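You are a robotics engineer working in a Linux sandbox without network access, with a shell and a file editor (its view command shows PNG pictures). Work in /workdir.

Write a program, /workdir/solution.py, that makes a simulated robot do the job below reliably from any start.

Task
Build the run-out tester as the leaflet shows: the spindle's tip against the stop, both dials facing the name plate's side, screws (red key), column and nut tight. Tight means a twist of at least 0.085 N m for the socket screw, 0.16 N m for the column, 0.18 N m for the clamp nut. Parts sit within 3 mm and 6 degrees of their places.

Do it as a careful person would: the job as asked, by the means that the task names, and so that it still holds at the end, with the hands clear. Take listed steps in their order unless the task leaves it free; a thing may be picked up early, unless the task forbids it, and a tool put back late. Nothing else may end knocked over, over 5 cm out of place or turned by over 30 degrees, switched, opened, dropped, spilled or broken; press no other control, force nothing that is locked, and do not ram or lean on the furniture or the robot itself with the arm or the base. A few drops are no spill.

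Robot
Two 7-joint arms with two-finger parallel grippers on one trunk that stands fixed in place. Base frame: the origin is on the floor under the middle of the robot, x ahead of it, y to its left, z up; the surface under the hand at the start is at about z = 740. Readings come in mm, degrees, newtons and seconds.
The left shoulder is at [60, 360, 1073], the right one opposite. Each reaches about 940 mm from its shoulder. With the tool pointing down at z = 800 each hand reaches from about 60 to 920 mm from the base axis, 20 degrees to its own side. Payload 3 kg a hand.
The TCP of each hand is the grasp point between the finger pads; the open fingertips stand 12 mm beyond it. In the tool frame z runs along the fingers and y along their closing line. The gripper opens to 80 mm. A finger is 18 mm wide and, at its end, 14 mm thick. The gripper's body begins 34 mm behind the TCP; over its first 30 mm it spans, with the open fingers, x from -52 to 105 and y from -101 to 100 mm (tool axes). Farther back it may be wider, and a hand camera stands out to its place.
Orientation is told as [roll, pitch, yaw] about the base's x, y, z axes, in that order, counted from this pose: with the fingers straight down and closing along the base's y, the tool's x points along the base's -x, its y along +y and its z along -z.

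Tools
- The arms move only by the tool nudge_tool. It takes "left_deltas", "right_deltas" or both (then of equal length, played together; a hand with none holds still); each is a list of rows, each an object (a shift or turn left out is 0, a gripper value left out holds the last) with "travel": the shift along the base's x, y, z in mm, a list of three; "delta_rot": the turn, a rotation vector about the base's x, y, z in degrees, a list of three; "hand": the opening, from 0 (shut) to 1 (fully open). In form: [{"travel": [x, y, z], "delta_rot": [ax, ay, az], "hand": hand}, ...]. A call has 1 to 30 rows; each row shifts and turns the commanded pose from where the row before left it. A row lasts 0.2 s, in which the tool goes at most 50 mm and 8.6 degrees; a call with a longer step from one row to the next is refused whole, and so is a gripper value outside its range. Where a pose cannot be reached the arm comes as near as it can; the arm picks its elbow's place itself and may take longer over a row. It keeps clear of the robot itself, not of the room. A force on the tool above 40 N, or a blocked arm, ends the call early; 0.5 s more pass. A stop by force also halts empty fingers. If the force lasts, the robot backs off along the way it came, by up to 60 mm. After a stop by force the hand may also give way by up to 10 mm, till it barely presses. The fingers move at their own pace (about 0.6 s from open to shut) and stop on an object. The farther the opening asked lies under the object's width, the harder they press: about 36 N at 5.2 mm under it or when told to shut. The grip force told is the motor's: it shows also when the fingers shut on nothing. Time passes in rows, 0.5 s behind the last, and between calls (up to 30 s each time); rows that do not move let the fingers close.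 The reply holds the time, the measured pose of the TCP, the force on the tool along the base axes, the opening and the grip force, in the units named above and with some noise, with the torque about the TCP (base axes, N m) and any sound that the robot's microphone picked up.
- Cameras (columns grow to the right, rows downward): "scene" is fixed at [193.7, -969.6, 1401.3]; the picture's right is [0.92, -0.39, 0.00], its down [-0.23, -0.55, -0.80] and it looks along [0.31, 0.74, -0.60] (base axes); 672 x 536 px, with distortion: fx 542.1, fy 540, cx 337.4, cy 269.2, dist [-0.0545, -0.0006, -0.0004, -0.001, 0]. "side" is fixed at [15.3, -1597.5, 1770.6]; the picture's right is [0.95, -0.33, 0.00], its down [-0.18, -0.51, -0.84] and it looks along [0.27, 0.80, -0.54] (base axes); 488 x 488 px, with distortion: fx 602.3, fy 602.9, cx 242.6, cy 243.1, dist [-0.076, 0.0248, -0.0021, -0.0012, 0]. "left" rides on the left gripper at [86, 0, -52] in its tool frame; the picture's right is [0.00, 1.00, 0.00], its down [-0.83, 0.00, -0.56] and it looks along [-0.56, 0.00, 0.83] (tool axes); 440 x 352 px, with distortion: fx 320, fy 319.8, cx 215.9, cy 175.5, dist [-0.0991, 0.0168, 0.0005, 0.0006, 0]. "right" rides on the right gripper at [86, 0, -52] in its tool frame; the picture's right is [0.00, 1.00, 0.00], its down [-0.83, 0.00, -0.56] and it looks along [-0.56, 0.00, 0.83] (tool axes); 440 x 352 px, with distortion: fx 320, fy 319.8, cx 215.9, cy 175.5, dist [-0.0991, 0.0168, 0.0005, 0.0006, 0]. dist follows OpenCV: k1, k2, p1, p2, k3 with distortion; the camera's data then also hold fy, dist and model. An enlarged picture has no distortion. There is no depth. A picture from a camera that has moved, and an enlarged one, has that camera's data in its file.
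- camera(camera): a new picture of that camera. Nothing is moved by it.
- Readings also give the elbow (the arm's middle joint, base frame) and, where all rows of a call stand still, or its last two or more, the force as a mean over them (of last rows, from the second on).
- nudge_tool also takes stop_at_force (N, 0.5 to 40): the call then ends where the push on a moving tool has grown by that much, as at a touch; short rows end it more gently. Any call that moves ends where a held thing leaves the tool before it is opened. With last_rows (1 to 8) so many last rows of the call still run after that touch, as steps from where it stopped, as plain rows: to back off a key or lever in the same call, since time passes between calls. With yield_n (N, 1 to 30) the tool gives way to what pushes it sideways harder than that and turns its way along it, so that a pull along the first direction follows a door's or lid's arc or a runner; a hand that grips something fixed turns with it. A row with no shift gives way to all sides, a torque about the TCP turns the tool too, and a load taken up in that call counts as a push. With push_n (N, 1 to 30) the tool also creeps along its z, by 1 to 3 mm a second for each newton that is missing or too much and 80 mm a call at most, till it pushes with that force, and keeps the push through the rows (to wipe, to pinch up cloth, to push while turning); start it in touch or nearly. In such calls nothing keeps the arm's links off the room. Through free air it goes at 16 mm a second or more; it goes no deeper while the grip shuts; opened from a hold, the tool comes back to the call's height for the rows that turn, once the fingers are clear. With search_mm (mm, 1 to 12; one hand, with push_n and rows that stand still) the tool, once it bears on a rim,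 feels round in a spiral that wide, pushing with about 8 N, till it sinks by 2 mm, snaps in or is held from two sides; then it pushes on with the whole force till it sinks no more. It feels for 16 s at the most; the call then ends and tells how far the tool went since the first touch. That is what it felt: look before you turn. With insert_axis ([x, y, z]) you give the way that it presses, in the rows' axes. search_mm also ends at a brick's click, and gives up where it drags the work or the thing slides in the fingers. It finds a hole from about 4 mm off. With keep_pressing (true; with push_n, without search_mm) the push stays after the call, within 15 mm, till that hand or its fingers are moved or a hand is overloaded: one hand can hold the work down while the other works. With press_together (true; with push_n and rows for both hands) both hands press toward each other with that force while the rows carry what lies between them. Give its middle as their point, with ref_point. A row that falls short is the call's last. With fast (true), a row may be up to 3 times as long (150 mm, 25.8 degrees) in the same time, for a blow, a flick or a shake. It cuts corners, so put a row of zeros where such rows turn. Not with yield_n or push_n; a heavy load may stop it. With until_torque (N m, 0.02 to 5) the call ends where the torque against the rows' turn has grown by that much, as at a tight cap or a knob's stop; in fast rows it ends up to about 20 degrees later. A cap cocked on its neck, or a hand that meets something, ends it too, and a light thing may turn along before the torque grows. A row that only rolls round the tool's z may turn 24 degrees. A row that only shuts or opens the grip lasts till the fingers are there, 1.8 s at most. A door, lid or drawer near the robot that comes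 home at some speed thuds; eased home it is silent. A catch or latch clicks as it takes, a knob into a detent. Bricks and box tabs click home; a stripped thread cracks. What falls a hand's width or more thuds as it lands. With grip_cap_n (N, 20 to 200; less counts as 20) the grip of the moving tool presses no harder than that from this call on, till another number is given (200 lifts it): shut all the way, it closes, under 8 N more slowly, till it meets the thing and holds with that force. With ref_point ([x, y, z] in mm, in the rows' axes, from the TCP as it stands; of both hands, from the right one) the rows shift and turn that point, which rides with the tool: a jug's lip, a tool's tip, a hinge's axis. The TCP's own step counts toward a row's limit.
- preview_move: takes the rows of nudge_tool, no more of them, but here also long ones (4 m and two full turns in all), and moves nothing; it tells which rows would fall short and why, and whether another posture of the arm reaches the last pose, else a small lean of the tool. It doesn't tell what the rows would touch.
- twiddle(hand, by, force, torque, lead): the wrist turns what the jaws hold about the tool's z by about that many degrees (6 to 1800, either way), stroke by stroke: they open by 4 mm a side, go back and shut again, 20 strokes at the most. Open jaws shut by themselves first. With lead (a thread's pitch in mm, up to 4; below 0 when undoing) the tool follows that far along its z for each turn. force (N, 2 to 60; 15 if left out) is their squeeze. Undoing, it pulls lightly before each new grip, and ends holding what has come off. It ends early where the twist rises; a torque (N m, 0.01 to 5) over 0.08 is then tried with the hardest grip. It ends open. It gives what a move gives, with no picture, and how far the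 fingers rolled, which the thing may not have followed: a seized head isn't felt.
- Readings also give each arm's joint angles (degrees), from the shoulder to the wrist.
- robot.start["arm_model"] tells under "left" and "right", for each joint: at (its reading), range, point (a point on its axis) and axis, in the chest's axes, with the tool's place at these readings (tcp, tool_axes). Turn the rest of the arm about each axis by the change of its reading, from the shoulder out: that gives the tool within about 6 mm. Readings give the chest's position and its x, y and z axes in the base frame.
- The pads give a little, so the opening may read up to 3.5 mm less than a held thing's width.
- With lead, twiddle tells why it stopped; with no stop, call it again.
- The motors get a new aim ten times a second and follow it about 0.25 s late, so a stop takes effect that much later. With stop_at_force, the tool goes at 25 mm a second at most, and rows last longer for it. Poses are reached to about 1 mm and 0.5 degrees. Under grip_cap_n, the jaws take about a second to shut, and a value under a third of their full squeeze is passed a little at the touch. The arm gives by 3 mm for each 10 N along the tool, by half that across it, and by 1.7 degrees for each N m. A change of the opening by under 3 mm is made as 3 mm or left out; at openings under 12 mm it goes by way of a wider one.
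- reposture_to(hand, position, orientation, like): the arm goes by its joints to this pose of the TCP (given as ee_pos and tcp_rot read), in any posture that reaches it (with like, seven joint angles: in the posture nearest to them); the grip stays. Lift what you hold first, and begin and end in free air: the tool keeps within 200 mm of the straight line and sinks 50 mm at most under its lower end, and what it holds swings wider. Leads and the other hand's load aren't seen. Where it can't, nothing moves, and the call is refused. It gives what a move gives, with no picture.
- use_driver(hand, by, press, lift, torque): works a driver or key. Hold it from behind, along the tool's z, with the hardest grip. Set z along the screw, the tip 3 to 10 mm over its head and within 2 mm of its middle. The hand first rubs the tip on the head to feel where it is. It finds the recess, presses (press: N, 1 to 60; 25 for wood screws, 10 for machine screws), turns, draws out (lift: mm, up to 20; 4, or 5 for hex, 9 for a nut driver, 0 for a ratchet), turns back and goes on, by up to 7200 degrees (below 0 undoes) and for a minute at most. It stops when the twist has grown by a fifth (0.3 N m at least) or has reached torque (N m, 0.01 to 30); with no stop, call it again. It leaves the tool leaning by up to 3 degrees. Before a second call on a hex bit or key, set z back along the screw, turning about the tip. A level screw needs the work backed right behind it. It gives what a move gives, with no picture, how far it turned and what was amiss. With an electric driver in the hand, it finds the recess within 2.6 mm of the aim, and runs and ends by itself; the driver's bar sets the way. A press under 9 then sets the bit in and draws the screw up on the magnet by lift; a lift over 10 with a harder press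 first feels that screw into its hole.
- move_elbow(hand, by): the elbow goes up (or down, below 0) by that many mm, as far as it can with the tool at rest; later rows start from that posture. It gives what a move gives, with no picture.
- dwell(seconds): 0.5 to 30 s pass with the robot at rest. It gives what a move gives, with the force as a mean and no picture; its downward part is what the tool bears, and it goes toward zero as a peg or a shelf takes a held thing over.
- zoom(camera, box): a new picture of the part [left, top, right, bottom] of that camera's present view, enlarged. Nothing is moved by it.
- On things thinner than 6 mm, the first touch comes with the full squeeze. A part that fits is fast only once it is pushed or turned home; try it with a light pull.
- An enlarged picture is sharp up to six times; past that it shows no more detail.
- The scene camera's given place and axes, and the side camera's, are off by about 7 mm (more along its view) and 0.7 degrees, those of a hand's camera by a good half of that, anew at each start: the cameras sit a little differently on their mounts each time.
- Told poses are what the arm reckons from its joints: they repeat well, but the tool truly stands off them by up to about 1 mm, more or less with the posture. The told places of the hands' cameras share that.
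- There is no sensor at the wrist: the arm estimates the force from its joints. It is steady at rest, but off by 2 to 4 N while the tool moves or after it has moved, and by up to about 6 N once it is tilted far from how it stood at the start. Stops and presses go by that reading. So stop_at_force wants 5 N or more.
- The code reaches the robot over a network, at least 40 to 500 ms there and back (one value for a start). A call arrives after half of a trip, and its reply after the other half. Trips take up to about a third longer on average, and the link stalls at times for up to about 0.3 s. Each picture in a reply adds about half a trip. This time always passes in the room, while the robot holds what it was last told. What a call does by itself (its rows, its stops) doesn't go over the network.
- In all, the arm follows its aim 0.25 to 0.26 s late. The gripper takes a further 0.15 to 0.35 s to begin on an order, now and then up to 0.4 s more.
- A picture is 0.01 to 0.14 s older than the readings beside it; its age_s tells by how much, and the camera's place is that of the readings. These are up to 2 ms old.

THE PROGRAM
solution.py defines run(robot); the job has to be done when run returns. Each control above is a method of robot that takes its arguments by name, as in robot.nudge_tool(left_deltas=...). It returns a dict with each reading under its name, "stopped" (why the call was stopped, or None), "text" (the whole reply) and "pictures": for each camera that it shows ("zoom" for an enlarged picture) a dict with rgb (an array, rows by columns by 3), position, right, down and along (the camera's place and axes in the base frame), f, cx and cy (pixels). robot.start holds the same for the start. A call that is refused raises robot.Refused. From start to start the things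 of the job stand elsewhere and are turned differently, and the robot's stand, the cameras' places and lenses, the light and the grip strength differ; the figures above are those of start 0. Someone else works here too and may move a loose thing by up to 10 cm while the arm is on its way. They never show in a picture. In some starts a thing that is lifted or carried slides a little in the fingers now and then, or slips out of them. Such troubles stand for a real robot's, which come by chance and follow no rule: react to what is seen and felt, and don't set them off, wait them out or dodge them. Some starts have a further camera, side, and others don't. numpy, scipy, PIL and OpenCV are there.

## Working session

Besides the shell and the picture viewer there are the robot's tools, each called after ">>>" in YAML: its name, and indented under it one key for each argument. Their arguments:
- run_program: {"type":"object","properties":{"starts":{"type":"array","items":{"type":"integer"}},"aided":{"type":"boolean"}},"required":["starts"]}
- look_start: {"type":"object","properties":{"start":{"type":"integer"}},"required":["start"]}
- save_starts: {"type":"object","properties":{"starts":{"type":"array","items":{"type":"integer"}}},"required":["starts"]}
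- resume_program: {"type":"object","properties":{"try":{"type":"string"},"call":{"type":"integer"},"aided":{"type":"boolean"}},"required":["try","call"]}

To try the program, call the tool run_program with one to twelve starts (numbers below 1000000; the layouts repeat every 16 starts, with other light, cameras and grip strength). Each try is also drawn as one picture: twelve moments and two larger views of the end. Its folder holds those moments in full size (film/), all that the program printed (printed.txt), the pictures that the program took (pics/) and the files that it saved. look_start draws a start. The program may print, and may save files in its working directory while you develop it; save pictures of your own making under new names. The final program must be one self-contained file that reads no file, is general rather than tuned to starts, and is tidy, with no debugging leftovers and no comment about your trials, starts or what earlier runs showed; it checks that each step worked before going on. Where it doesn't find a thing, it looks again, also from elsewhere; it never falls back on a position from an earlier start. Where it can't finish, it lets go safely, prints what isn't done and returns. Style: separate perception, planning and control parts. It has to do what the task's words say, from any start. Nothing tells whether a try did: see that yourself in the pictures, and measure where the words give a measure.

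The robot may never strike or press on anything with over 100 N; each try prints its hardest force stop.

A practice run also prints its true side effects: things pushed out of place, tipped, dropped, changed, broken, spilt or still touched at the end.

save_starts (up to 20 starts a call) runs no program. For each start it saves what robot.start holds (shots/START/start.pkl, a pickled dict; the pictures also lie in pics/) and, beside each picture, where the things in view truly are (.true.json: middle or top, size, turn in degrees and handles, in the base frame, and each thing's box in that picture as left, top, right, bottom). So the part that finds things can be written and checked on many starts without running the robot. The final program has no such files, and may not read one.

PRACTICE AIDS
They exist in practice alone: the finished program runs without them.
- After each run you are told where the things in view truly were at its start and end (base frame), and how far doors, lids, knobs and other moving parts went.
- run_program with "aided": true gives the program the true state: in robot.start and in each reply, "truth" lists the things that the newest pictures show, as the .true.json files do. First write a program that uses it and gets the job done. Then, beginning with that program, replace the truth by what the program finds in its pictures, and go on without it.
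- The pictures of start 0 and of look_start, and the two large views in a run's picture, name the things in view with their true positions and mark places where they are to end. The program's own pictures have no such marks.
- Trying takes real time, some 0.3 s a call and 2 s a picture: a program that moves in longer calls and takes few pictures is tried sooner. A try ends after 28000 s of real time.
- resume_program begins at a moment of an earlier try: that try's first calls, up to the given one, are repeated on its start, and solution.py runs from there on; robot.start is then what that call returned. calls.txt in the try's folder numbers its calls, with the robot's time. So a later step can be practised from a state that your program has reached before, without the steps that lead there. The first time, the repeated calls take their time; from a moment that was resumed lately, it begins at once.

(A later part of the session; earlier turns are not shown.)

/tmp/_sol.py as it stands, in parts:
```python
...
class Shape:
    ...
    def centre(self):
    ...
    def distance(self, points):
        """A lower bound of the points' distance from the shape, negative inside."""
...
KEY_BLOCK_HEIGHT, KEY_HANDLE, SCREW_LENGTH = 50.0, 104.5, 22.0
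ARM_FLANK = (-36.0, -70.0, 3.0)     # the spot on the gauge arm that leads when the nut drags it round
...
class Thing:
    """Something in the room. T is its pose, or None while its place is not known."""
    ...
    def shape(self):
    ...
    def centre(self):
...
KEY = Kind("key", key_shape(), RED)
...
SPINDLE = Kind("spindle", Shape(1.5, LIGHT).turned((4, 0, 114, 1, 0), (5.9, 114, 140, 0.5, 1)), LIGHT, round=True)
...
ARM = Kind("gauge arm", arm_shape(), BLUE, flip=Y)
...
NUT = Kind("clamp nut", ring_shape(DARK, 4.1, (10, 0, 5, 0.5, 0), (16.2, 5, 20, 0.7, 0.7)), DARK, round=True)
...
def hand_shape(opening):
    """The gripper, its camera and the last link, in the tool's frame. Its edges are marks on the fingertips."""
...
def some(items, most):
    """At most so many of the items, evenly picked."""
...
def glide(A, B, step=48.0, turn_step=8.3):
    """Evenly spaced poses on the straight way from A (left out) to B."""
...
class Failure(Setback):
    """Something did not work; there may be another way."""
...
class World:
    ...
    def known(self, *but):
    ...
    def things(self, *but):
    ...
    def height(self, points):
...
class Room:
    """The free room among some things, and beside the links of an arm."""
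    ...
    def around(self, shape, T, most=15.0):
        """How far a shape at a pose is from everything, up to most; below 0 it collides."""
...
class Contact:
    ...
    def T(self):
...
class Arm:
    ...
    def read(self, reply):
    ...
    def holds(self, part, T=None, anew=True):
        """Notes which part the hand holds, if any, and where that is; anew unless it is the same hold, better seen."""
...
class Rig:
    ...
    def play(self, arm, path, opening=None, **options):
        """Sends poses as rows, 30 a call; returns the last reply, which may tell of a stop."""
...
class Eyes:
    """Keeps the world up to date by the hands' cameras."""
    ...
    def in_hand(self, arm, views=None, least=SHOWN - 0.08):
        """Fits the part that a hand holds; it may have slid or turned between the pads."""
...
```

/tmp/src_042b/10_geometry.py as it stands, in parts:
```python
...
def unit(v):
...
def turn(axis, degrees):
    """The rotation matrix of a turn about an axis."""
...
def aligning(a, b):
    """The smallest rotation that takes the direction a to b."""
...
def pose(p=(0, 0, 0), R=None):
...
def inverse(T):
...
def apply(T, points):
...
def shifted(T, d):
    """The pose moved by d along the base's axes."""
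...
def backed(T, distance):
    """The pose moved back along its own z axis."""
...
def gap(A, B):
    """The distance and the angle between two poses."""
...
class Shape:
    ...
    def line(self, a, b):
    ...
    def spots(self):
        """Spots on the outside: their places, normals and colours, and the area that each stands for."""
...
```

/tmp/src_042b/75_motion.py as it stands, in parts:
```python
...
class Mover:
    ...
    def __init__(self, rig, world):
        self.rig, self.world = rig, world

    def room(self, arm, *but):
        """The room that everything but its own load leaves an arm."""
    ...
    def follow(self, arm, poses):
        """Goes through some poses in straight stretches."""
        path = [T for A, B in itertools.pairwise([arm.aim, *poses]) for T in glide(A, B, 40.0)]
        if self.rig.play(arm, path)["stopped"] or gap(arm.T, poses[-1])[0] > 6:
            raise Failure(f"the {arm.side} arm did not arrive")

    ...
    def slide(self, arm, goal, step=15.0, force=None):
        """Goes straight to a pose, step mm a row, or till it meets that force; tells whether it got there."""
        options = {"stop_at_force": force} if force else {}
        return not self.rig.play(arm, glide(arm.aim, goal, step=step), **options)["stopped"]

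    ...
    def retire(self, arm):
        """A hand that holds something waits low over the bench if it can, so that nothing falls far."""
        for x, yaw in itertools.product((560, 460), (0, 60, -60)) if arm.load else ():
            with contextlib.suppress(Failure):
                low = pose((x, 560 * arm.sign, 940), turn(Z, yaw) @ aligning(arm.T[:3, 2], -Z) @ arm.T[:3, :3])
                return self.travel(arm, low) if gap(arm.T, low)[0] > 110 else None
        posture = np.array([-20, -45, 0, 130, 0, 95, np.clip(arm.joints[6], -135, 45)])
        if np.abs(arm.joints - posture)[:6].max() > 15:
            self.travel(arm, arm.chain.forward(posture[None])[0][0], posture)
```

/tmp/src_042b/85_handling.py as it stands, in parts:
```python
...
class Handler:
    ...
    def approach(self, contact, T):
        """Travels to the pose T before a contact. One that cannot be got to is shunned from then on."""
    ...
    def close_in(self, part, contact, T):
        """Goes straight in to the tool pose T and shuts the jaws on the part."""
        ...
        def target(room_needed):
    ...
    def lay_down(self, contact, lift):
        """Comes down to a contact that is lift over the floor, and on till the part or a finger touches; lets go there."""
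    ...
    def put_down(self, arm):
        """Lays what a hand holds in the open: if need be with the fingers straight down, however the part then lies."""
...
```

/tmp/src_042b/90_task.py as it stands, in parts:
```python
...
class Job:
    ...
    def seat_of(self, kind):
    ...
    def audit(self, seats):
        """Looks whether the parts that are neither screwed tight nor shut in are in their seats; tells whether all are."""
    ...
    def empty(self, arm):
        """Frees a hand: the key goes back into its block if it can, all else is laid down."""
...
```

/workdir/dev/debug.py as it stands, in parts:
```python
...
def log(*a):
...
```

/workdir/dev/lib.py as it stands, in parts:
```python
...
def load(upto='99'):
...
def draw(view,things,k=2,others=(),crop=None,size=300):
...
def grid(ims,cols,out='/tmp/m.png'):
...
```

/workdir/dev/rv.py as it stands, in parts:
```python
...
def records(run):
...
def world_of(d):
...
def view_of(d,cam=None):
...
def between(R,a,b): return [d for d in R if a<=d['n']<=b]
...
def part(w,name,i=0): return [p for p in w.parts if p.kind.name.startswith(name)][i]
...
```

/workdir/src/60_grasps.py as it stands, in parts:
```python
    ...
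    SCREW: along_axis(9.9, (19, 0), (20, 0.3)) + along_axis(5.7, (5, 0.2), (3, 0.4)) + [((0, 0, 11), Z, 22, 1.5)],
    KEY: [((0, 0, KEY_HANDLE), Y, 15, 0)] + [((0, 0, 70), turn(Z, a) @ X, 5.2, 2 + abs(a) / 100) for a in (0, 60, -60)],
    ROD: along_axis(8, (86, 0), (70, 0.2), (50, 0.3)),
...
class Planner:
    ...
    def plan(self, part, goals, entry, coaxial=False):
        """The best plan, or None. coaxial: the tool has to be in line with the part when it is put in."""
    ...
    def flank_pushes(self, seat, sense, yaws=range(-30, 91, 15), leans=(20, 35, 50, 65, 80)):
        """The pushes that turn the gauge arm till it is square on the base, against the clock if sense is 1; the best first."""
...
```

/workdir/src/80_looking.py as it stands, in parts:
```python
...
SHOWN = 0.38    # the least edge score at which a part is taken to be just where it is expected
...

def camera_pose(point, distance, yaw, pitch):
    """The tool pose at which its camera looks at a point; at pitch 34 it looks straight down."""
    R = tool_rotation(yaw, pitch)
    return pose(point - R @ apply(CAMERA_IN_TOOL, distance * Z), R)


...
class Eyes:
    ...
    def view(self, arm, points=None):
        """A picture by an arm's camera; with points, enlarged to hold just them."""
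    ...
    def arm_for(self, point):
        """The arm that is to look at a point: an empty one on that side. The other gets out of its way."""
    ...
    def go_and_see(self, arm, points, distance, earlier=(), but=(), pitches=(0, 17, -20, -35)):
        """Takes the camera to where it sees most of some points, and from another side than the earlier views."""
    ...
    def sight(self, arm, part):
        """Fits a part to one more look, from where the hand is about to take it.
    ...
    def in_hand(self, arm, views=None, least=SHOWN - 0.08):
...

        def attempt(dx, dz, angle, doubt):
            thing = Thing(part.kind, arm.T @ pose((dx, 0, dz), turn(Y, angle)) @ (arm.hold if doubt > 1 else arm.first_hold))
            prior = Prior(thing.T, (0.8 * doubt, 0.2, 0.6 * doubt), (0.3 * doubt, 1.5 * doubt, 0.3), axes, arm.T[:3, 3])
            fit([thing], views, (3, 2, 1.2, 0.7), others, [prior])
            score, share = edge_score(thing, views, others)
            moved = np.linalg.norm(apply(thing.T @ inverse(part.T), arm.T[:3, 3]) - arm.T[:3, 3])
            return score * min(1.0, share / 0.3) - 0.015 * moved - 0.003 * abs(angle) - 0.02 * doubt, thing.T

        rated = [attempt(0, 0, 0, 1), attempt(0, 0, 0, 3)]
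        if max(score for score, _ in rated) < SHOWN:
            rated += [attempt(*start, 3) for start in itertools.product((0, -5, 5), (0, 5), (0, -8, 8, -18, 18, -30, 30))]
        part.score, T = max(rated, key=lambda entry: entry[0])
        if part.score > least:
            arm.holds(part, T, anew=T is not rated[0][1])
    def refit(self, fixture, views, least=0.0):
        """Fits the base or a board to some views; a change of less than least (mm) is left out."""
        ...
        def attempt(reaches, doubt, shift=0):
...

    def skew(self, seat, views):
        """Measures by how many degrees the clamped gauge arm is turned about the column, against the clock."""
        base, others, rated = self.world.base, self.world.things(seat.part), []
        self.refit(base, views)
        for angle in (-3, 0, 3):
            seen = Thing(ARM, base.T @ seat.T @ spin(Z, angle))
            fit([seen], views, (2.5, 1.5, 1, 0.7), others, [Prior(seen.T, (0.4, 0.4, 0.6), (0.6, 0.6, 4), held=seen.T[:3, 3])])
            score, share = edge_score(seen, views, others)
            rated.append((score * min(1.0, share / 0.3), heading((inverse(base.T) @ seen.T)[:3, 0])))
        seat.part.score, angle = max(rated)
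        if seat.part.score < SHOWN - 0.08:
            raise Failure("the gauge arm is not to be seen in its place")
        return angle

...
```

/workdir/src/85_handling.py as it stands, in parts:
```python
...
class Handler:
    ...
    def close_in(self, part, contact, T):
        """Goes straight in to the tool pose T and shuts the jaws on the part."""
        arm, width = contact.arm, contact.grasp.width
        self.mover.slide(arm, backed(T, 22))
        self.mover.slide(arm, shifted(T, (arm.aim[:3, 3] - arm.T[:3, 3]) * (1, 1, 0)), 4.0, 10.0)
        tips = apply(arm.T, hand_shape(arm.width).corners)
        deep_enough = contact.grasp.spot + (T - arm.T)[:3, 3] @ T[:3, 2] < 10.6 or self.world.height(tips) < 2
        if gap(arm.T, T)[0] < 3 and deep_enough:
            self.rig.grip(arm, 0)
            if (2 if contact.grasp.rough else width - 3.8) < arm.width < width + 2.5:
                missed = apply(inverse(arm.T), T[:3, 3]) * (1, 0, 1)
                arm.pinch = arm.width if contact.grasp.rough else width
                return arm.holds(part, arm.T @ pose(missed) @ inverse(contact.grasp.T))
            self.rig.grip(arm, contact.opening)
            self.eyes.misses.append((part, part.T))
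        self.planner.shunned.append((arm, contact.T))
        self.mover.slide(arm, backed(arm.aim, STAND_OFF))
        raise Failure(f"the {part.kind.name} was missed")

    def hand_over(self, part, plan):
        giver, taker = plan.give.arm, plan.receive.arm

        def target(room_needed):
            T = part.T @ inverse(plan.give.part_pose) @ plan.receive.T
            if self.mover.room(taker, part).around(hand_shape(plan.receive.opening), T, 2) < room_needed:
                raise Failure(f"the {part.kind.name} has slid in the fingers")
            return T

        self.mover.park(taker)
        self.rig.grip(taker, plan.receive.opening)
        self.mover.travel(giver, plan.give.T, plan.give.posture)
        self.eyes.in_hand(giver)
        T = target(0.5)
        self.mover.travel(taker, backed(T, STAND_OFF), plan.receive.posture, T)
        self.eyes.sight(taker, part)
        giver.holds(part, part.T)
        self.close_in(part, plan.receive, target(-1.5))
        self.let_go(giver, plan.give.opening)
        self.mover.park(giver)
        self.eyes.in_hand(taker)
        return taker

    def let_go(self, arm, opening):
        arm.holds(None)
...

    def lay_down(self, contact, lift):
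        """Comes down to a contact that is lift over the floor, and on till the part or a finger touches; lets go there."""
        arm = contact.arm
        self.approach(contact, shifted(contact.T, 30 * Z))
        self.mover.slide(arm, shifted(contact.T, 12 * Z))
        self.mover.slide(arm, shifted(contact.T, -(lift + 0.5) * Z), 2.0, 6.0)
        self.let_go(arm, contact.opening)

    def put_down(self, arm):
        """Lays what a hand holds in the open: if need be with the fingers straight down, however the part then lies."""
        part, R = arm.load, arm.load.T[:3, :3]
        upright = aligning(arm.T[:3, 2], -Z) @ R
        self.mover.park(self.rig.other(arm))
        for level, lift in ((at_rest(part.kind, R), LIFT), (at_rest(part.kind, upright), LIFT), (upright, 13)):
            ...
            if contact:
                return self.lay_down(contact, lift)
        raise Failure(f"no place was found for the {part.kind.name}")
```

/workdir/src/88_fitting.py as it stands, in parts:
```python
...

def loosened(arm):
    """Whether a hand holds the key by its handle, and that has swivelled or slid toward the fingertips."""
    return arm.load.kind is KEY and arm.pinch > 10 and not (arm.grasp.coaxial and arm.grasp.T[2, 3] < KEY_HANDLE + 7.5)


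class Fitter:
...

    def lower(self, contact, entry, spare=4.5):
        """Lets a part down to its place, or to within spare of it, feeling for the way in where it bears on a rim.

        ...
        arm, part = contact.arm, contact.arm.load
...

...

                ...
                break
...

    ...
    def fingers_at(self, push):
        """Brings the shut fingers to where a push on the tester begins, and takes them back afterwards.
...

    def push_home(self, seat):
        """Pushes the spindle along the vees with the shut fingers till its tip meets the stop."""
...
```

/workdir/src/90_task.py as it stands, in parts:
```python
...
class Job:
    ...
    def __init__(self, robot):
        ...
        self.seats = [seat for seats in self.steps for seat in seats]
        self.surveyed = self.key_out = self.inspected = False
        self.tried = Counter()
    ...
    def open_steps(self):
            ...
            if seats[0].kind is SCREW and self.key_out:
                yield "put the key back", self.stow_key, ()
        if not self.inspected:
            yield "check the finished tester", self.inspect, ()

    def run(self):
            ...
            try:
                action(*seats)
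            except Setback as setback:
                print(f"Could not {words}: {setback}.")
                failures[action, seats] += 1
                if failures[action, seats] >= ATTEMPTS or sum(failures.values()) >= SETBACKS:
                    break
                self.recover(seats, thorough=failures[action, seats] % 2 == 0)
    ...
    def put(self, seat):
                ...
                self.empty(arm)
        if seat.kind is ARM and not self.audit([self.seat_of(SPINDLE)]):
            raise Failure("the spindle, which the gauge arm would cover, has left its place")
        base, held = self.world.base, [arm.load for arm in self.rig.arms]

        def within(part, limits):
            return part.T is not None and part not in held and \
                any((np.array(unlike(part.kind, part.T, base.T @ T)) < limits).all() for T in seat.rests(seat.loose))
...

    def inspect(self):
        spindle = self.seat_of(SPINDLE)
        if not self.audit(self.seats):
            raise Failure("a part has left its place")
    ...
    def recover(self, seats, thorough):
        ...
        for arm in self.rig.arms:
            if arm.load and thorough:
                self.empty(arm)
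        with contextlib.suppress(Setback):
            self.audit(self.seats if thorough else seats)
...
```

View /tmp/m.png

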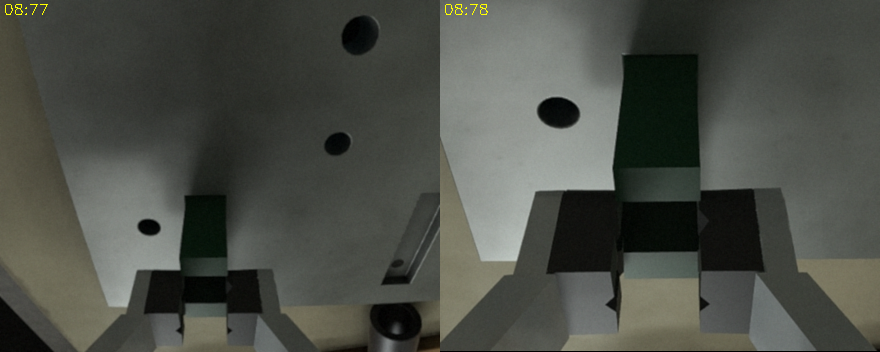

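```bash
cd /workdir && python - <<'E'
import sys; sys.path.insert(0,'/workdir/dev'); from rv import *
R=records('042_start108')
d=between(R,77,77)[0]; w=world_of(d); T=d['hands'][0][1]
print(T.round(2))
for t in w.things():
    print(t.kind.name,t.centre.round(),round(Room([t]).around(hand_shape(14),T,60),1),end='; ')
print([p.kind.name for p in w.parts if p.T is None])
print([x['n'] for x in R if 80<x['n']<100])
E
python dev/lg.py 042_start108 88 100 . x150 | grep -v "refit\|offset" | head -8; python dev/rv.py 042_start108:77:77 042_start108:36:41 042_start108:92:93 042_start113:768:769 042_start112:688:688
```

```text
[[ 2.000e-01  9.800e-01  0.000e+00  3.956e+02]
 [ 9.800e-01 -2.000e-01  1.000e-02  9.100e+00]
 [ 1.000e-02  0.000e+00 -1.000e+00  7.979e+02]
 [ 0.000e+00  0.000e+00  0.000e+00  1.000e+00]]
base [449.  22. 751.] 23.8; vee board [451. 301. 769.] 45.8; gauge board [ 445. -280.  768.] 45.8; leaflet [ 779. -331.  874.] 45.8; rag [783.  78. 782.] 45.8; gauge arm [ 354. -225.  766.] 45.8; key [366. 210. 806.] 42.1; vee block [621. 354. 773.] 45.8; vee block [394.  -1. 792.] -0.1; end stop [477. 277. 782.] 45.8; washer [ 514. -243.  754.] 45.8; dial [ 593. -153.  764.] 45.8; dial [ 596. -329.  758.] 45.8; column [ 404. -479.  752.] 45.8; spindle [561. 307. 769.] 45.8; guide rod [481. 217. 800.] 45.8; sleeve [ 485. -115.  754.] 45.8; clamp nut [ 389. -351.  760.] 45.8; socket screw [527. 397. 754.] 45.8; socket screw [500. 350. 756.] 45.8; []
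[99]
88 ! lower the vee block did not go in
88 ! put the vee block did not go in
94 l 9 {'force': 6.0} F [0.1, 0.6, 1.0] Tz 0.14 w 13.5 z 779.9 yaw -102 :: stopped in row 2 : FORCE;
97 ===== put vee block 8min
```

View /tmp/m.png

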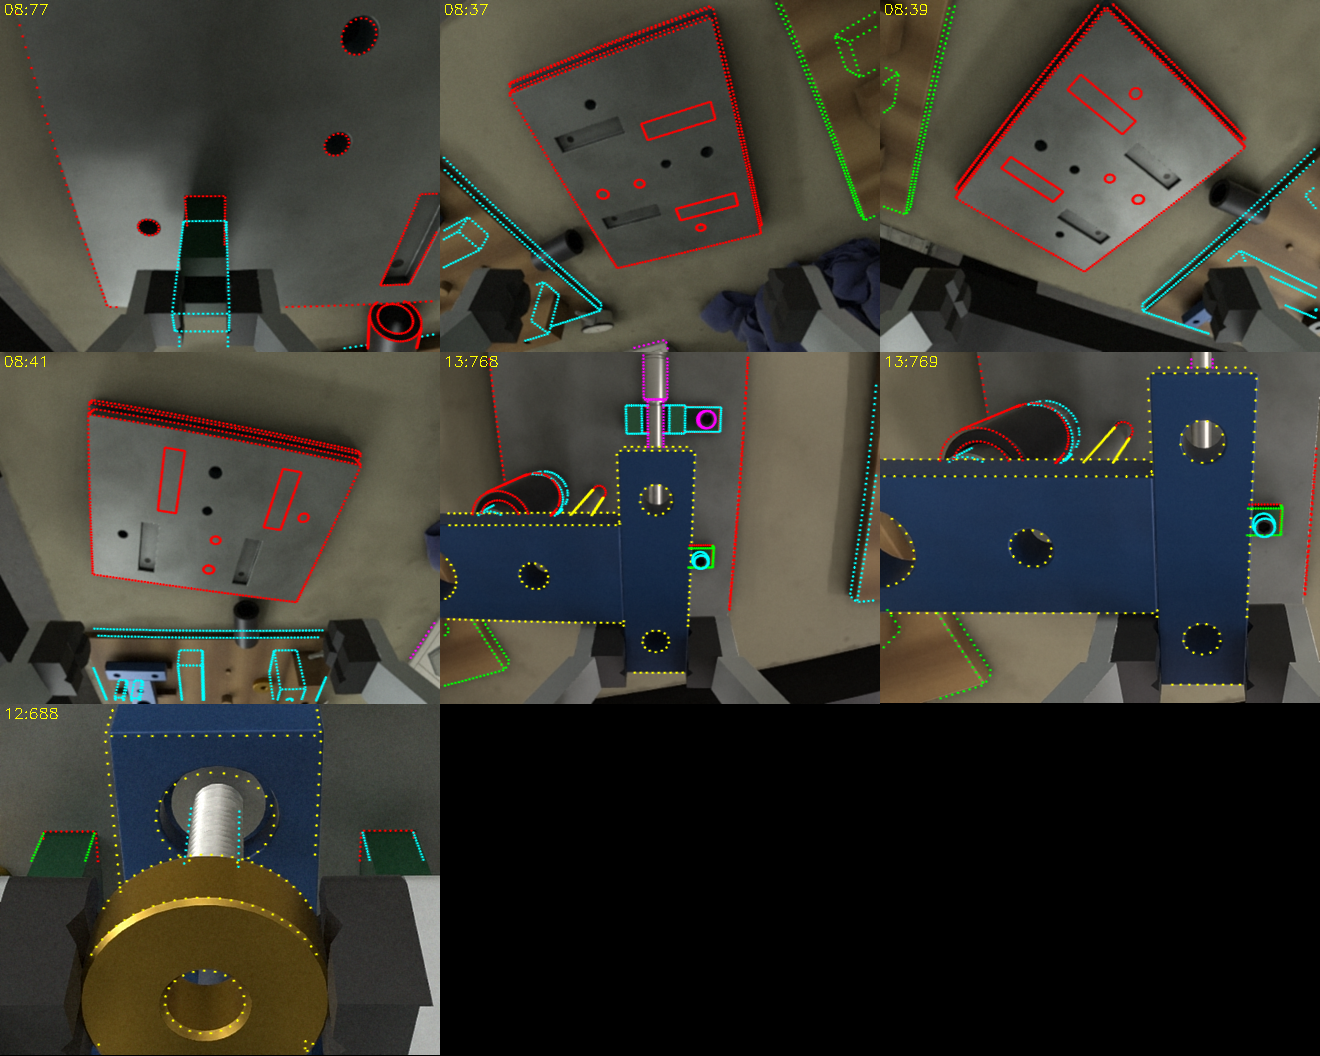

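```bash
cd /workdir && cat > /tmp/e2.py <<'E'
import sys; sys.path.insert(0,'/workdir/dev'); from edit import sub
sub('src/80_looking.py',
('''        def attempt(dx, dz, angle, doubt):
            thing = Thing(part.kind, arm.T @ pose((dx, 0, dz), turn(Y, angle)) @ (arm.hold if doubt > 1 else arm.first_hold))
''','''        def attempt(hold, doubt=3):
            thing = Thing(part.kind, arm.T @ hold)
'''),
('''            return score * min(1.0, share / 0.3) - 0.015 * moved - 0.003 * abs(angle) - 0.02 * doubt, thing.T

        rated = [attempt(0, 0, 0, 1), attempt(0, 0, 0, 3)]
        if max(score for score, _ in rated) < SHOWN:
            rated += [attempt(*start, 3) for start in itertools.product((0, -5, 5), (0, 5), (0, -8, 8, -18, 18, -30, 30))]
        part.score, T = max(rated, key=lambda entry: entry[0])
''','''            unlikely = 0.012 * min(moved, 6) + 0.003 * (moved + np.clip(gap(thing.T, part.T)[1] - 3, 0, 30))
            return score * min(1.0, share / 0.3) - unlikely - 0.02 * doubt, thing.T

        best = lambda: max(rated, key=lambda entry: entry[0])
        rated = [attempt(arm.first_hold, 1), attempt(arm.hold)]
        if best()[0] < SHOWN + 0.04:
            rated += [attempt(pose((dx, 0, dz), turn(Y, angle)) @ arm.hold) for dx, dz, angle in SLIDES]
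        if best()[0] < SHOWN + 0.04 and abs(arm.hold[1, 2]) < 0.3:
            hold, steps = inverse(arm.T) @ best()[1], int(0.14 * part.shape.radius)
            rated += [attempt(hold @ pose(5 * step * Z)) for step in range(-steps, steps + 1) if step]
        part.score, T = best()
'''),
('''

def camera_pose(''','''
# How a part may have moved between the pads: along the tool's x and z, and about the closing line.
SLIDES = [*itertools.product((0, -5, 5), (0, 5), (0, -8, 8, -18, 18, -30, 30)), *itertools.product((0,), (10, 15), (0, -10, 10)),
          *itertools.product((0,), (0,), (-42, 42, -55, 55))]


def camera_pose('''),
('''    def skew(self, seat, views):
        """Measures by how many degrees the clamped gauge arm is turned about the column, against the clock."""
        base, others, rated = self.world.base, self.world.things(seat.part), []
        self.refit(base, views)
''','''    def skew(self, seat, arm=None):
        """Measures by how many degrees the clamped gauge arm is turned against the clock; with an arm, from where that is."""
        base, others, rated = self.world.base, self.world.things(seat.part), []
        if arm is None:
            arm = self.arm_for(seat.part.centre)
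            self.go_and_see(arm, apply(seat.part.T, some(ARM.shape.spots[0], 30)), 240, but=(seat.part,))
        views = [self.view(arm)]
        self.refit(base, views)
'''))
sub('src/60_grasps.py',
('''    KEY: [((0, 0, KEY_HANDLE), Y, 15, 0)] +''','''    KEY: [((0, 0, KEY_HANDLE - 6), Y, 15, 0)] +'''))
sub('src/88_fitting.py',
('KEY_HANDLE + 7.5)','KEY_HANDLE + 1.5)'),
('spare=4.5','spare=7.5'),
('''    def push_home(self, seat):''','''    def square_up(self, seat):
        """Turns the clamped gauge arm square to the base: the fingers push on its flank for as far as the camera finds it off."""
        skew = self.eyes.skew(seat)
        if abs(skew) < SQUARE:
            return
        sense = -int(np.sign(skew))
        pushes = self.handler.planner.flank_pushes(seat, sense)
        if not pushes:
            raise Failure("the gauge arm's flank is out of reach")
        with self.fingers_at(pushes[0]) as push:
            arm, way, depth, free = push.arm, unit(push.run_up), -1.0, push.arm.force
            for _ in range(6):
                self.mover.slide(arm, shifted(push.T, depth * way), 0.5)
                short = -sense * self.eyes.skew(seat, arm)
                if short < SQUARE / 2 or (free - arm.force) @ way > 12:
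                    break
                depth += min(np.radians(short) * -ARM_FLANK[1], 2.0)
        if abs(short) > ASKEW:
            raise Failure("the gauge arm did not come square")

    def push_home(self, seat):'''),
('''def loosened(arm):''','''SQUARE, ASKEW = 0.6, 1.2        # degrees by which the gauge arm is turned when it is set right, and when it has to be set again


def loosened(arm):'''))
sub('src/85_handling.py',
('''        self.mover.slide(arm, shifted(T, (arm.aim[:3, 3] - arm.T[:3, 3]) * (1, 1, 0)), 4.0, 10.0)
''','''        goal = shifted(T, (arm.aim[:3, 3] - arm.T[:3, 3]) * (1, 1, 0))
        gently = self.world.height(apply(T, hand_shape(arm.width).corners)) < 4
        self.rig.play(arm, glide(arm.aim, backed(goal, 4), 4.5) + glide(backed(goal, 4), goal, 1.4 if gently else 4.5), stop_at_force=10)
'''),
('''        self.eyes.sight(taker, part)
        giver.holds(part, part.T)
        self.close_in(part, plan.receive, target(-1.5))
''','''        try:
            self.eyes.sight(taker, part)
            giver.holds(part, part.T)
            self.close_in(part, plan.receive, target(-1.5))
        except Failure:
            self.mover.slide(taker, backed(taker.aim, 60), 5.0, 12.0)
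            self.put_down(giver)
            raise
'''),
('''        self.approach(contact, shifted(contact.T, 30 * Z))
        self.mover.slide(arm, shifted(contact.T, 12 * Z))
''','''        self.approach(contact, shifted(contact.T, above * Z))
        if self.mover.slide(arm, shifted(contact.T, 12 * Z), 4.0, 8.0):
    '''),
('''    def lay_down(self, contact, lift):
        """Comes down to a contact that is lift over the floor, and on till the part or a finger touches; lets go there."""''',
'''    def lay_down(self, contact, lift, above=30):
        """Comes down from above to a contact that is lift over the floor, till the part or a finger touches; lets go there."""'''),
('''                return self.lay_down(contact, lift)
''','''                return self.lay_down(contact, lift, 60)
'''),
('''        """Lays what a hand holds in the open: if need be with the fingers straight down, however the part then lies."""''',
'''        """Lays what a hand holds in the open: if need be with the fingers straight down, however the part then lies.

        It feels its way down from well above, as the part may hang lower in the fingers than is known."""'''))
sub('src/75_motion.py',
('''        self.rig, self.world = rig, world
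''','''        self.rig, self.world = rig, world
        self.wary = False       # after a setback things may not be where they are thought to be, and the hands go slowly
'''),
('''for T in glide(A, B, 40.0)]''','''for T in glide(A, B, 12.0 if self.wary else 40.0)]'''),
('''glide(arm.aim, goal, step=step), **options)''','''glide(arm.aim, goal, min(step, 8.0) if self.wary else step), **options)'''),
('''        """A hand that holds something waits low over the bench if it can, so that nothing falls far."""
        for x, yaw in itertools.product((560, 460), (0, 60, -60)) if arm.load else ():
            with contextlib.suppress(Failure):
                low = pose((x, 560 * arm.sign, 940), turn(Z, yaw) @ aligning(arm.T[:3, 2], -Z) @ arm.T[:3, :3])
''','''        """A hand that holds something waits low over the board on its side if it can, so that nothing falls far."""
        for x, yaw in itertools.product((540, 460), (0, 60, -60)) if arm.load else ():
            with contextlib.suppress(Failure):
                y = np.clip(max(arm.sign * board.centre[1] for board in self.world.boards) + 120, 420, 500)
                low = pose((x, y * arm.sign, 940), turn(Z, yaw) @ aligning(arm.T[:3, 2], -Z) @ arm.T[:3, :3])
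'''))
sub('src/90_task.py',
('self.surveyed = self.key_out = self.inspected = False','self.surveyed = self.key_out = self.squared = self.inspected = False'),
('''                yield "put the key back", self.stow_key, ()
''','''                yield "put the key back", self.stow_key, ()
            if seats[0].kind is NUT and not self.squared:
                yield "set the gauge arm square", self.square_up, ()
'''),
('''                action(*seats)
            except Setback as setback:
                print(f"Could not {words}: {setback}.")
''','''                action(*seats)
                self.mover.wary = False
            except Setback as setback:
                print(f"Could not {words}: {setback}.")
                self.mover.wary = True
'''),
('''        if seat.kind is ARM and not self.audit([self.seat_of(SPINDLE)]):
            raise Failure("the spindle, which the gauge arm would cover, has left its place")
        base, held = self.world.base, [arm.load for arm in self.rig.arms]
''','''        base, held = self.world.base, [arm.load for arm in self.rig.arms]
        if seat.kind is ARM and not any(held) and not self.audit([self.seat_of(SPINDLE)]):
            raise Failure("the spindle, which the gauge arm would cover, has left its place")
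'''),
('''    def inspect(self):
        spindle = self.seat_of(SPINDLE)
''','''    def square_up(self):
        """An arm that is a little askew is within its limits, so after a fourth try it is left as it is."""
        self.tried["squaring"] += 1
        self.squared = self.tried["squaring"] >= 4
        self.fitter.square_up(self.seat_of(ARM))
        self.squared = True

    def inspect(self):
        spindle = self.seat_of(SPINDLE)
        if self.tried["squaring"] < 4 and abs(self.eyes.skew(self.seat_of(ARM))) > ASKEW:
            self.squared = False
            raise Failure("the gauge arm has turned")
'''),
('''            if arm.load and thorough:
                self.empty(arm)
''','''            if arm.load and (thorough or arm.load is self.key):
                self.empty(arm)
'''))
E
python /tmp/e2.py && grep -n "def glide" -A8 src/10_geometry.py && grep -n "def at_rest" -A22 src/*.py | cut -d- -f3- | head -40; sed -n '/def lay_down/,/def put_down/p' src/85_handling.py; cat dev/dry.py | head -70
```

```text
    def lay_down(self, contact, lift, above=30):
        """Comes down from above to a contact that is lift over the floor, till the part or a finger touches; lets go there."""
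        arm = contact.arm
        self.approach(contact, shifted(contact.T, above * Z))
        if self.mover.slide(arm, shifted(contact.T, 12 * Z), 4.0, 8.0):
            self.mover.slide(arm, shifted(contact.T, -(lift + 0.5) * Z), 2.0, 6.0)
        self.let_go(arm, contact.opening)

    def put_down(self, arm):
"""Dry robot: kinematics only; perception is taken as right."""
import sys,time,types,os,traceback; sys.path.insert(0,'/workdir/dev'); from lib import *
S=load(); import sol; from sol import *
KINDS={k.name:k for k in PARTS+(BASE,VEE_BOARD,GAUGE_BOARD,LEAFLET)}
VERB=int(os.environ.get('V',0))
class Dry:
    class Refused(Exception): pass
    def __init__(s,n):
        s.start=dict(survey(n)['start']); 
        if 'pictures' not in s.start or 'left' not in s.start['pictures']: s.start['pictures']={}
        s.arms=None; s.t=0; s.calls=0; s.pics=0; s.repost=0; s.bad=[]
        for side in SIDES:
            T=pose(s.start[side+'_ee_pos'],DOWN); s.start['pictures'][side]=dict(position=apply(T,CAMERA_IN_TOOL[:3,3]))
        s.a={side:Arm(side,s.start) for side in SIDES}; s.meet=None
    def reply(s,stopped=None,text=''):
        r=dict(stopped=stopped,text=text,t=s.t); s.calls+=1
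        for side,a in s.a.items():
            r.update({side+'_ee_pos':a.T[:3,3],side+'_tcp_rot':Rotation.from_matrix(a.T[:3,:3]@DOWN).as_euler('xyz',degrees=True),side+'_joint angles':a.joints,side+'_contact_force':[0,0,0],side+'_wrist_torque':[0,0,0],side+'_grip_width':a.width,side+'_mean force':[0,0,0]})
        return r
    def nudge_tool(s,ref_point=None,**k):
        side='left' if 'left_deltas' in k else 'right'; a=s.a[side]
        assert len(k[side+'_deltas'])<=30
        if 'until_torque' in k and getattr(s,'free',999)==0: return s.reply('torque')
        for row in k[side+'_deltas']:
            rv=np.array(row.get('delta_rot',[0,0,0.])); assert np.linalg.norm(row.get('travel',0))<=50.001 and (np.linalg.norm(rv)<=(25.8 if k.get('fast') else 8.6) or np.linalg.norm(np.cross(rv,a.T[:3,2]))<.3 and np.linalg.norm(rv)<=24),row
            a.T=pose(a.T[:3,3]+row.get('travel',0),Rotation.from_rotvec(rv,degrees=True).as_matrix()@a.T[:3,:3]); s.t+=.2
            (a.joints,),(left,)=a.chain.follow(a.joints[None],a.T,5)
            if left>3: s.bad.append(f'short {left:.0f}')
            if 'hand' in row: a.width=80*row['hand'] or s.meet or 0.
        s.t+=.8
        if 'until_torque' in k:
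            s.free=getattr(s,'free',999)-sum(np.linalg.norm(r['delta_rot']) for r in k[side+'_deltas'])
            if s.free<0: s.free=0; return s.reply('torque')
        return s.reply()
    def move_elbow(s,hand,by):
        a=s.a[hand]; a.joints=a.chain.follow(a.chain.follow(a.joints[None],a.T,12,ease=1.0)[0],a.T)[0][0]; s.t+=2; return s.reply()
    def use_driver(s,**k): s.t+=100; return s.reply('the twist has grown')
    def preview_move(s,**k): s.calls+=1; return dict(text='every row is in reach')
    def reposture_to(s,hand,position,orientation,like):
        a=s.a[hand]; p0=a.T[:3,3]; a.T=pose(position,Rotation.from_euler('xyz',orientation,degrees=True).as_matrix()@DOWN); q=a.chain.follow(np.array([like]),a.T,8)[0][0]; s.t+=.9+max(np.abs(q-a.joints).max()/40,np.linalg.norm(p0-position)/300); a.joints=q; s.repost+=1; return s.reply()
def world_of(n):
    th=[Thing(KINDS[k] if isinstance(k,str) else Kind('rag',Shape(8,SOFT).solid(k),SOFT),T) for k,T in pickle.load(open(f'/workdir/data/world{n}.pkl','rb'))['things']]
    w=World(); k=len(w.parts); w.base,w.boards,w.scenery,w.parts=th[0],th[1:3],th[3:-k],th[-k:]
    for p in w.parts:
        if p.T is not None: w.set_down(p)
    return w
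def _view(s,arm,points=None): s.rig.robot.pics+=1; return types.SimpleNamespace(eye=apply(arm.T,CAMERA_IN_TOOL[:3,3]))
def _confirm(s,part,point=None):
    arm=s.arm_for(part.centre); vs=[]
    for _ in range(2): s.go_and_see(arm,apply(part.T,some(part.shape.spots[0],40)),210+.4*part.shape.radius,vs,(part,)); vs.append(s.view(arm))
    s.world.set_down(part); part.score=1; return True
Eyes.view=_view; Eyes.confirm=_confirm; Eyes.sight=lambda s,a,p:None; Eyes.in_hand=lambda s,a,v=None:None; Eyes.refit=lambda s,f,v,**k:None; Eyes.track=lambda s,v:None
Eyes.offset=lambda s,t,v,p:0*Z
_ci=Handler.close_in
def ci(s,part,c,T): s.rig.robot.meet=c.grasp.width; return _ci(s,part,c,T)
Handler.close_in=ci
def d(c): return f"{c.arm.side[0]} w{c.grasp.width:.0f} o{c.opening:.0f} lean{angle_between(c.T[:3,2],-Z):.0f} c{c.cost:.1f}"
def pl(p): return 'None' if p is None else f"{p.cost:.1f} {d(p.take)} | {d(p.put)}"+(f" HO lean{angle_between(p.give.T[:3,2],-Z):.0f}" if p.give else '')
NOTES=[]
def wrap(cls,name,after):
    f=getattr(cls,name)
    def g(s,*a,**k):
        t=time.time(); r=f(s,*a,**k); after(r,time.time()-t,*a); return r
    setattr(cls,name,g)
wrap(Planner,'plan',lambda r,t,part,*a: (VERB or r is None or r.cost>float(os.environ.get('C',6))) and NOTES.append(f'plan {part.kind.name} tilt{angle_between(part.T[:3,2],Z):.0f} {t:.0f}s '+pl(r)))
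wrap(Planner,'aside',lambda r,t,part,*a: NOTES.append(f'aside {part.kind.name} {t:.0f}s '+pl(r)+(' rough' if r and r.take.grasp.rough else '')))
wrap(Planner,'pass_on',lambda r,t,*a: NOTES.append('pass_on '+pl(r)))

def _ho(s,arm,seat):
    h=seat.thread.length if not getattr(seat,'seen',0) and seat.by_hand else 0; seat.seen=1; seat.part.T=s.world.base.T@shifted(seat.T,h*Z); s.rig.robot.free=h/seat.thread.pitch*360; s.rig.robot.meet=seat.thread.width; return h
```

```bash
cd /workdir && grep -h "def glide" -A7 src/*.py; grep -h "^def at_rest" -A16 src/*.py; grep -h "^def laid" -A12 src/*.py; sed -n 70,100p dev/dry.py; cat > /tmp/t11.py <<'E'
import sys,re,types; sys.path.insert(0,'/workdir/dev'); from rv import *
out=[]
for r in sys.argv[1:]:
    run=glob.glob(f'/workdir/runs/04[12]_start{r}')[0].split('/')[-1]; R=records(run); L=open(f'/workdir/runs/{run}/log.txt').read(); tt=0; cnt=0
    byn={d['n']:d for d in R}
    for n,sc in re.findall(r'\[(\d+) t\d+ c\d+\] in_hand ([\d.-]+)',L):
        n=int(n); sc=float(sc)
        if sc>0.43 or n not in byn: continue
        d=byn[n]; w=world_of(d); v=view_of(d); views=[v]
        if n-1 in byn and byn[n-1]['side']==d['side']: views.insert(0,view_of(byn[n-1]))
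        W,T=d['hands'][d['side']=='right']
        p=min([p for p in w.parts if p.T is not None],key=lambda p:p.shape.distance(apply(inverse(p.T),[T[:3,3]+4*T[:3,2]]))[0])
        class A:
            def holds(s,part,T_,anew=True): s.got=T_
        a=A(); a.T=T; a.load=p; a.hold=a.first_hold=inverse(T)@p.T; a.got=None
        e=Eyes(None,w,None); t=time.time(); e.in_hand(a,views); tt+=time.time()-t; cnt+=1
        if a.got is not None:
            h=inverse(T)@a.got; mv=apply(h@inverse(a.hold),0*Z); an=gap(h,a.hold)[1]
            if np.linalg.norm(mv)>3 or an>6:
                print(r,n,p.kind.name,sc,'->',round(p.score,2),mv.round(1),round(an),flush=True); out.append((run,n,p.kind.name,a.got))
    print(r,cnt,'calls',round(tt),'s')
pickle.dump(out,open(f'/tmp/t11_{sys.argv[1]}.pkl','wb'))
E
(python /tmp/t11.py 103 105 106 107 108 96 97 98 > /tmp/a.txt 2>&1 & python /tmp/t11.py 110 112 113 116 117 99 100 101 > /tmp/b.txt 2>&1; wait); cat /tmp/a.txt /tmp/b.txt | cut -c1-120 | head -90
```

```text
def glide(A, B, step=48.0, turn_step=8.3):
    """Evenly spaced poses on the straight way from A (left out) to B."""
    travel, rotation = B[:3, 3] - A[:3, 3], rotvec(B[:3, :3] @ A[:3, :3].T)
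    angle = np.linalg.norm(rotation)
    count = int(np.ceil(max(1e-6, np.linalg.norm(travel) / step, angle / turn_step)))
    return [pose(A[:3, 3] + s * travel, turn(rotation, s * angle) @ A[:3, :3]) for s in np.arange(1, count + 1) / count]


def at_rest(kind, R):
    """The rotation nearest to R in which a part can lie."""
    down, bottoms = -R[2], kind.shape.bottoms
    if kind.round:
        bottoms = np.column_stack([np.outer(np.hypot(*bottoms.T[:2]), unit(down[:2] + 1e-9)), bottoms[:, 2]])
    return aligning(R @ bottoms[np.argmax(bottoms @ down)], -Z) @ R


def laid(kind, T):
    """A part's pose, turned about its middle till it can lie so."""
    return pose(apply(T, kind.shape.centre), at_rest(kind, T[:3, :3])) @ pose(-kind.shape.centre)


def ground_layers(views, z, res):
    """The views redrawn on a level over the whole bench and blended, with the pose of the middle cell."""
    T = pose((600, 0, z))
    patches = [Patch(view, view.colours(), view.silhouette(view.hands, 14), T, res, (int(750 / res), int(1000 / res)))
def laid(kind, T):
    """A part's pose, turned about its middle till it can lie so."""
    return pose(apply(T, kind.shape.centre), at_rest(kind, T[:3, :3])) @ pose(-kind.shape.centre)


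def ground_layers(views, z, res):
    """The views redrawn on a level over the whole bench and blended, with the pose of the middle cell."""
    T = pose((600, 0, z))
    patches = [Patch(view, view.colours(), view.silhouette(view.hands, 14), T, res, (int(750 / res), int(1000 / res)))
               for view in views]
    weights = [patch.valid * np.float32(view.scale(T[:3, 3]) ** 2) for patch, view in zip(patches, views)]
    return (sum(p.layers * w for p, w in zip(patches, weights)) + 0.25e-6) / (sum(weights) + 1e-6), T

    h=seat.thread.length if not getattr(seat,'seen',0) and seat.by_hand else 0; seat.seen=1; seat.part.T=s.world.base.T@shifted(seat.T,h*Z); s.rig.robot.free=h/seat.thread.pitch*360; s.rig.robot.meet=seat.thread.width; return h
Eyes.height_over=_ho; Eyes.shows=lambda s,p,v,l:True
def _sock(s,arm,near): e=apply(arm.T,CAMERA_IN_TOOL[:3,3]); s.rig.robot.pics+=1; return (e,near-e),7
Eyes.socket=_sock
def _feel(s,arm,socket): s.rig.robot.free=2000
Tightener.feel_tip=_feel
_fa=Fitter.fingers_at
def fa(s,p): s.rig.robot.meet=0; return _fa(s,p)
Fitter.fingers_at=fa
wrap(Planner,'steadied_strokes',lambda r,t,*a: NOTES.append(f'steady {t:.0f}s '+(f'{r.arm.side} {r.span} {r.helper.arm.side} lean{angle_between(r.helper.T[:3,2],-Z):.0f} c{r.helper.cost:.1f} camz{r.helper.T[2,0]:.1f}' if r else 'NONE')))
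wrap(Tightener,'turn_down',lambda r,t,seat,p: (VERB or p.span<75) and NOTES.append(f'strokes {seat.kind.name} {p.arm.side} {p.span}'))
def setup(n):
    robot=Dry(n); job=Job(robot); w=world_of(n); vars(job.world).update(vars(w)); job.surveyed=True
    key=job.key; key.T=job.world.holders(KEY)[0]
    return robot,job
if __name__=='__main__':
  for n in map(int,sys.argv[1:]):
    robot,job=setup(n); t0=time.time(); print('== layout',n,flush=True); w=job.world; fails=Counter()
    for words,action,args in iter(lambda: next(job.open_steps(),None),None):
        try:
            if words.startswith('put in') and all(p.T is None for p in w.loose(args[0].kind)): fails[action,args]=9; raise Failure('missing')
            action(*args)
        except Failure as e:
            NOTES.append(f'FAIL {words}: {e} @'+'>'.join(x.name for x in traceback.extract_tb(e.__traceback__)[2:] if x.name not in ('g','ci')))
            fails[action,args]+=1
            if sum(fails.values())>5: print(NOTES[-1],'GIVE UP'); break
            if fails[action,args]<3: job.recover(args,fails[action,args]%2==0)
            else:
                for a in job.rig.arms: a.holds(None)
                if words.startswith('put in'): p=w.loose(args[0].kind)[0]; p.T=w.base.T@args[0].loose; job.note(args[0],p)
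                elif args: args[0].finished=True
103 787 key 0.35 -> 0.35 [3.1 0.  0.8] 5
103 833 key 0.13 -> 0.36 [-3.6  0.6 33.5] 45
103 837 key 0.07 -> 0.32 [-4.1  0.5 34.1] 45
103 855 key 0.13 -> 0.35 [-1.6  0.6 33.6] 51
103 859 key 0.06 -> 0.32 [-1.2  0.6 33.3] 51
103 959 key 0.4 -> 0.57 [-4.8  0.2 -0.5] 4
103 18 calls 16 s
105 7 calls 9 s
106 120 vee block 0.41 -> 0.47 [ 0.1 -0.  10.3] 0
106 6 calls 7 s
107 6 calls 6 s
108 72 vee block 0.35 -> 0.37 [-0.  -0.  17.9] 4
108 78 vee block 0.37 -> 0.58 [-0.2  0.1 18. ] 0
108 575 spindle 0.43 -> 0.51 [-1.4  0.1 12.2] 4
108 12 calls 13 s
96 165 socket screw 0.18 -> 0.31 [ 0.8  0.2 15.2] 11
96 8 calls 10 s
97 2 calls 2 s
98 325 key 0.42 -> 0.44 [-3.   0.   8.4] 1
98 12 calls 10 s
110 184 socket screw 0.03 -> 0.51 [1.5 0.  1.8] 63
110 281 key 0.42 -> 0.58 [ 2.4 -0.2  3. ] 4
110 555 key 0.38 -> 0.5 [0.5 0.1 2. ] 20
110 561 key 0.43 -> 0.45 [-2.9 -0.5  6.8] 1
110 12 calls 11 s
112 10 calls 11 s
113 4 calls 3 s
116 417 key 0.42 -> 0.43 [ 1.2 -0.1 -2.5] 20
116 587 key 0.38 -> 0.44 [-3.2  0.1  9.3] 4
116 17 calls 20 s
117 6 calls 7 s
99 222 socket screw 0.4 -> 0.43 [ 0.5 -0.   0.4] 58
99 6 calls 6 s
100 13 calls 13 s
101 4 calls 3 s
```

```bash
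cd /workdir && cat > /tmp/t12.py <<'E'
import sys; sys.path.insert(0,'/workdir/dev'); from rv import *
out=pickle.load(open('/tmp/t11_103.pkl','rb'))+pickle.load(open('/tmp/t11_110.pkl','rb')); ims=[]
for run,n,name,T in out:
    if (run[-3:].strip('t'),n) not in [('103',833),('103',855),('106',120),('108',72),('108',575),('96',165),('110',184),('99',222),('98',325)]: continue
    d=between(records(run),n,n)[0]; w=world_of(d); v=view_of(d); th=Thing(KINDS[name],T)
    im=draw(v,[th],1,[th]); cv2.putText(im,f"{run[-3:]}:{n}",(3,14),0,0.5,(255,255,0)); ims.append(im)
grid(ims,3)
E
python /tmp/t12.py; for a in "042_start110 178 200" "041_start99 214 236" "041_start96 158 176"; do python dev/lg.py $a . x140 | grep -v "refit\|offset" | head -9; echo; done
```

```text
179 sight 1.05 [ 0.3 0.3 -0.9] 1.6
182 gripped w 3.2 missed [-0.3 -0.3 1.1] F [-0.1 1.9 4.5]
184 in_hand 0.03 [0.0, -0.0, 0.0] [0. 0. 0.]
189 in_hand 0.05 [0.0, -0.0, 0.0] [0. 0. 0.]
192 sight 0.74 [ 0.2 0.5 -0.2] 0.5
195 gripped w 8.7 missed [-0. -0.3 -0.3] F [4.5 3.5 1.6]
200 in_hand 0.68 [0.3, 0.1, 0.2] [-0.1 0.2 0. ]

217 in_hand 0.60 [0.0, -0.1, -0.1] [ 0.1 3. -0. ]
222 in_hand 0.40 [-0.3, 0.2, -0.3] [-0.2 -2.7 0. ]
225 r 7 {'force': 8.0} F [-0.6, -1.1, 0.2] Tz -0.08 w 8.5 z 783.6 yaw 178 :: stopped in row 7 : FORCE;
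225 lowered [ 0.2 -0.1 -0. ] [ 0.3 0. -0. ] F [-0.6 -1.1 0.2]
229 shows screw True 0.64
229 ===== finish screw 17min
235 confirm key True 1.24 None [327.2, 187.7, 806.0] z[-0.0, 0.0, 1.0] yaw-93
235 plan key 1.7 r w15 o27 lean0 c0.0 G[0.0, 0.0, 108.0] | r w15 o27 lean0 c0.1 G[0.0, 0.0, 108.0]

158 gripped w 3.3 missed [ 0.5 -0. 0.6] F [-0.1 0.7 1. ]
160 in_hand -0.02 [0.0, -0.0, 0.0] [0. 0. 0.]
165 in_hand 0.18 [0.0, -0.0, 0.0] [0. 0. 0.]
168 sight 1.04 [-0.1 -0. -0.3] 0.6
171 gripped w 8.8 missed [-0.5 0.1 0.2] F [-1.6 0.5 -2.2]
176 in_hand 0.65 [-0.2, 0.0, -0.4] [-0.1 -1.1 -0. ]
```

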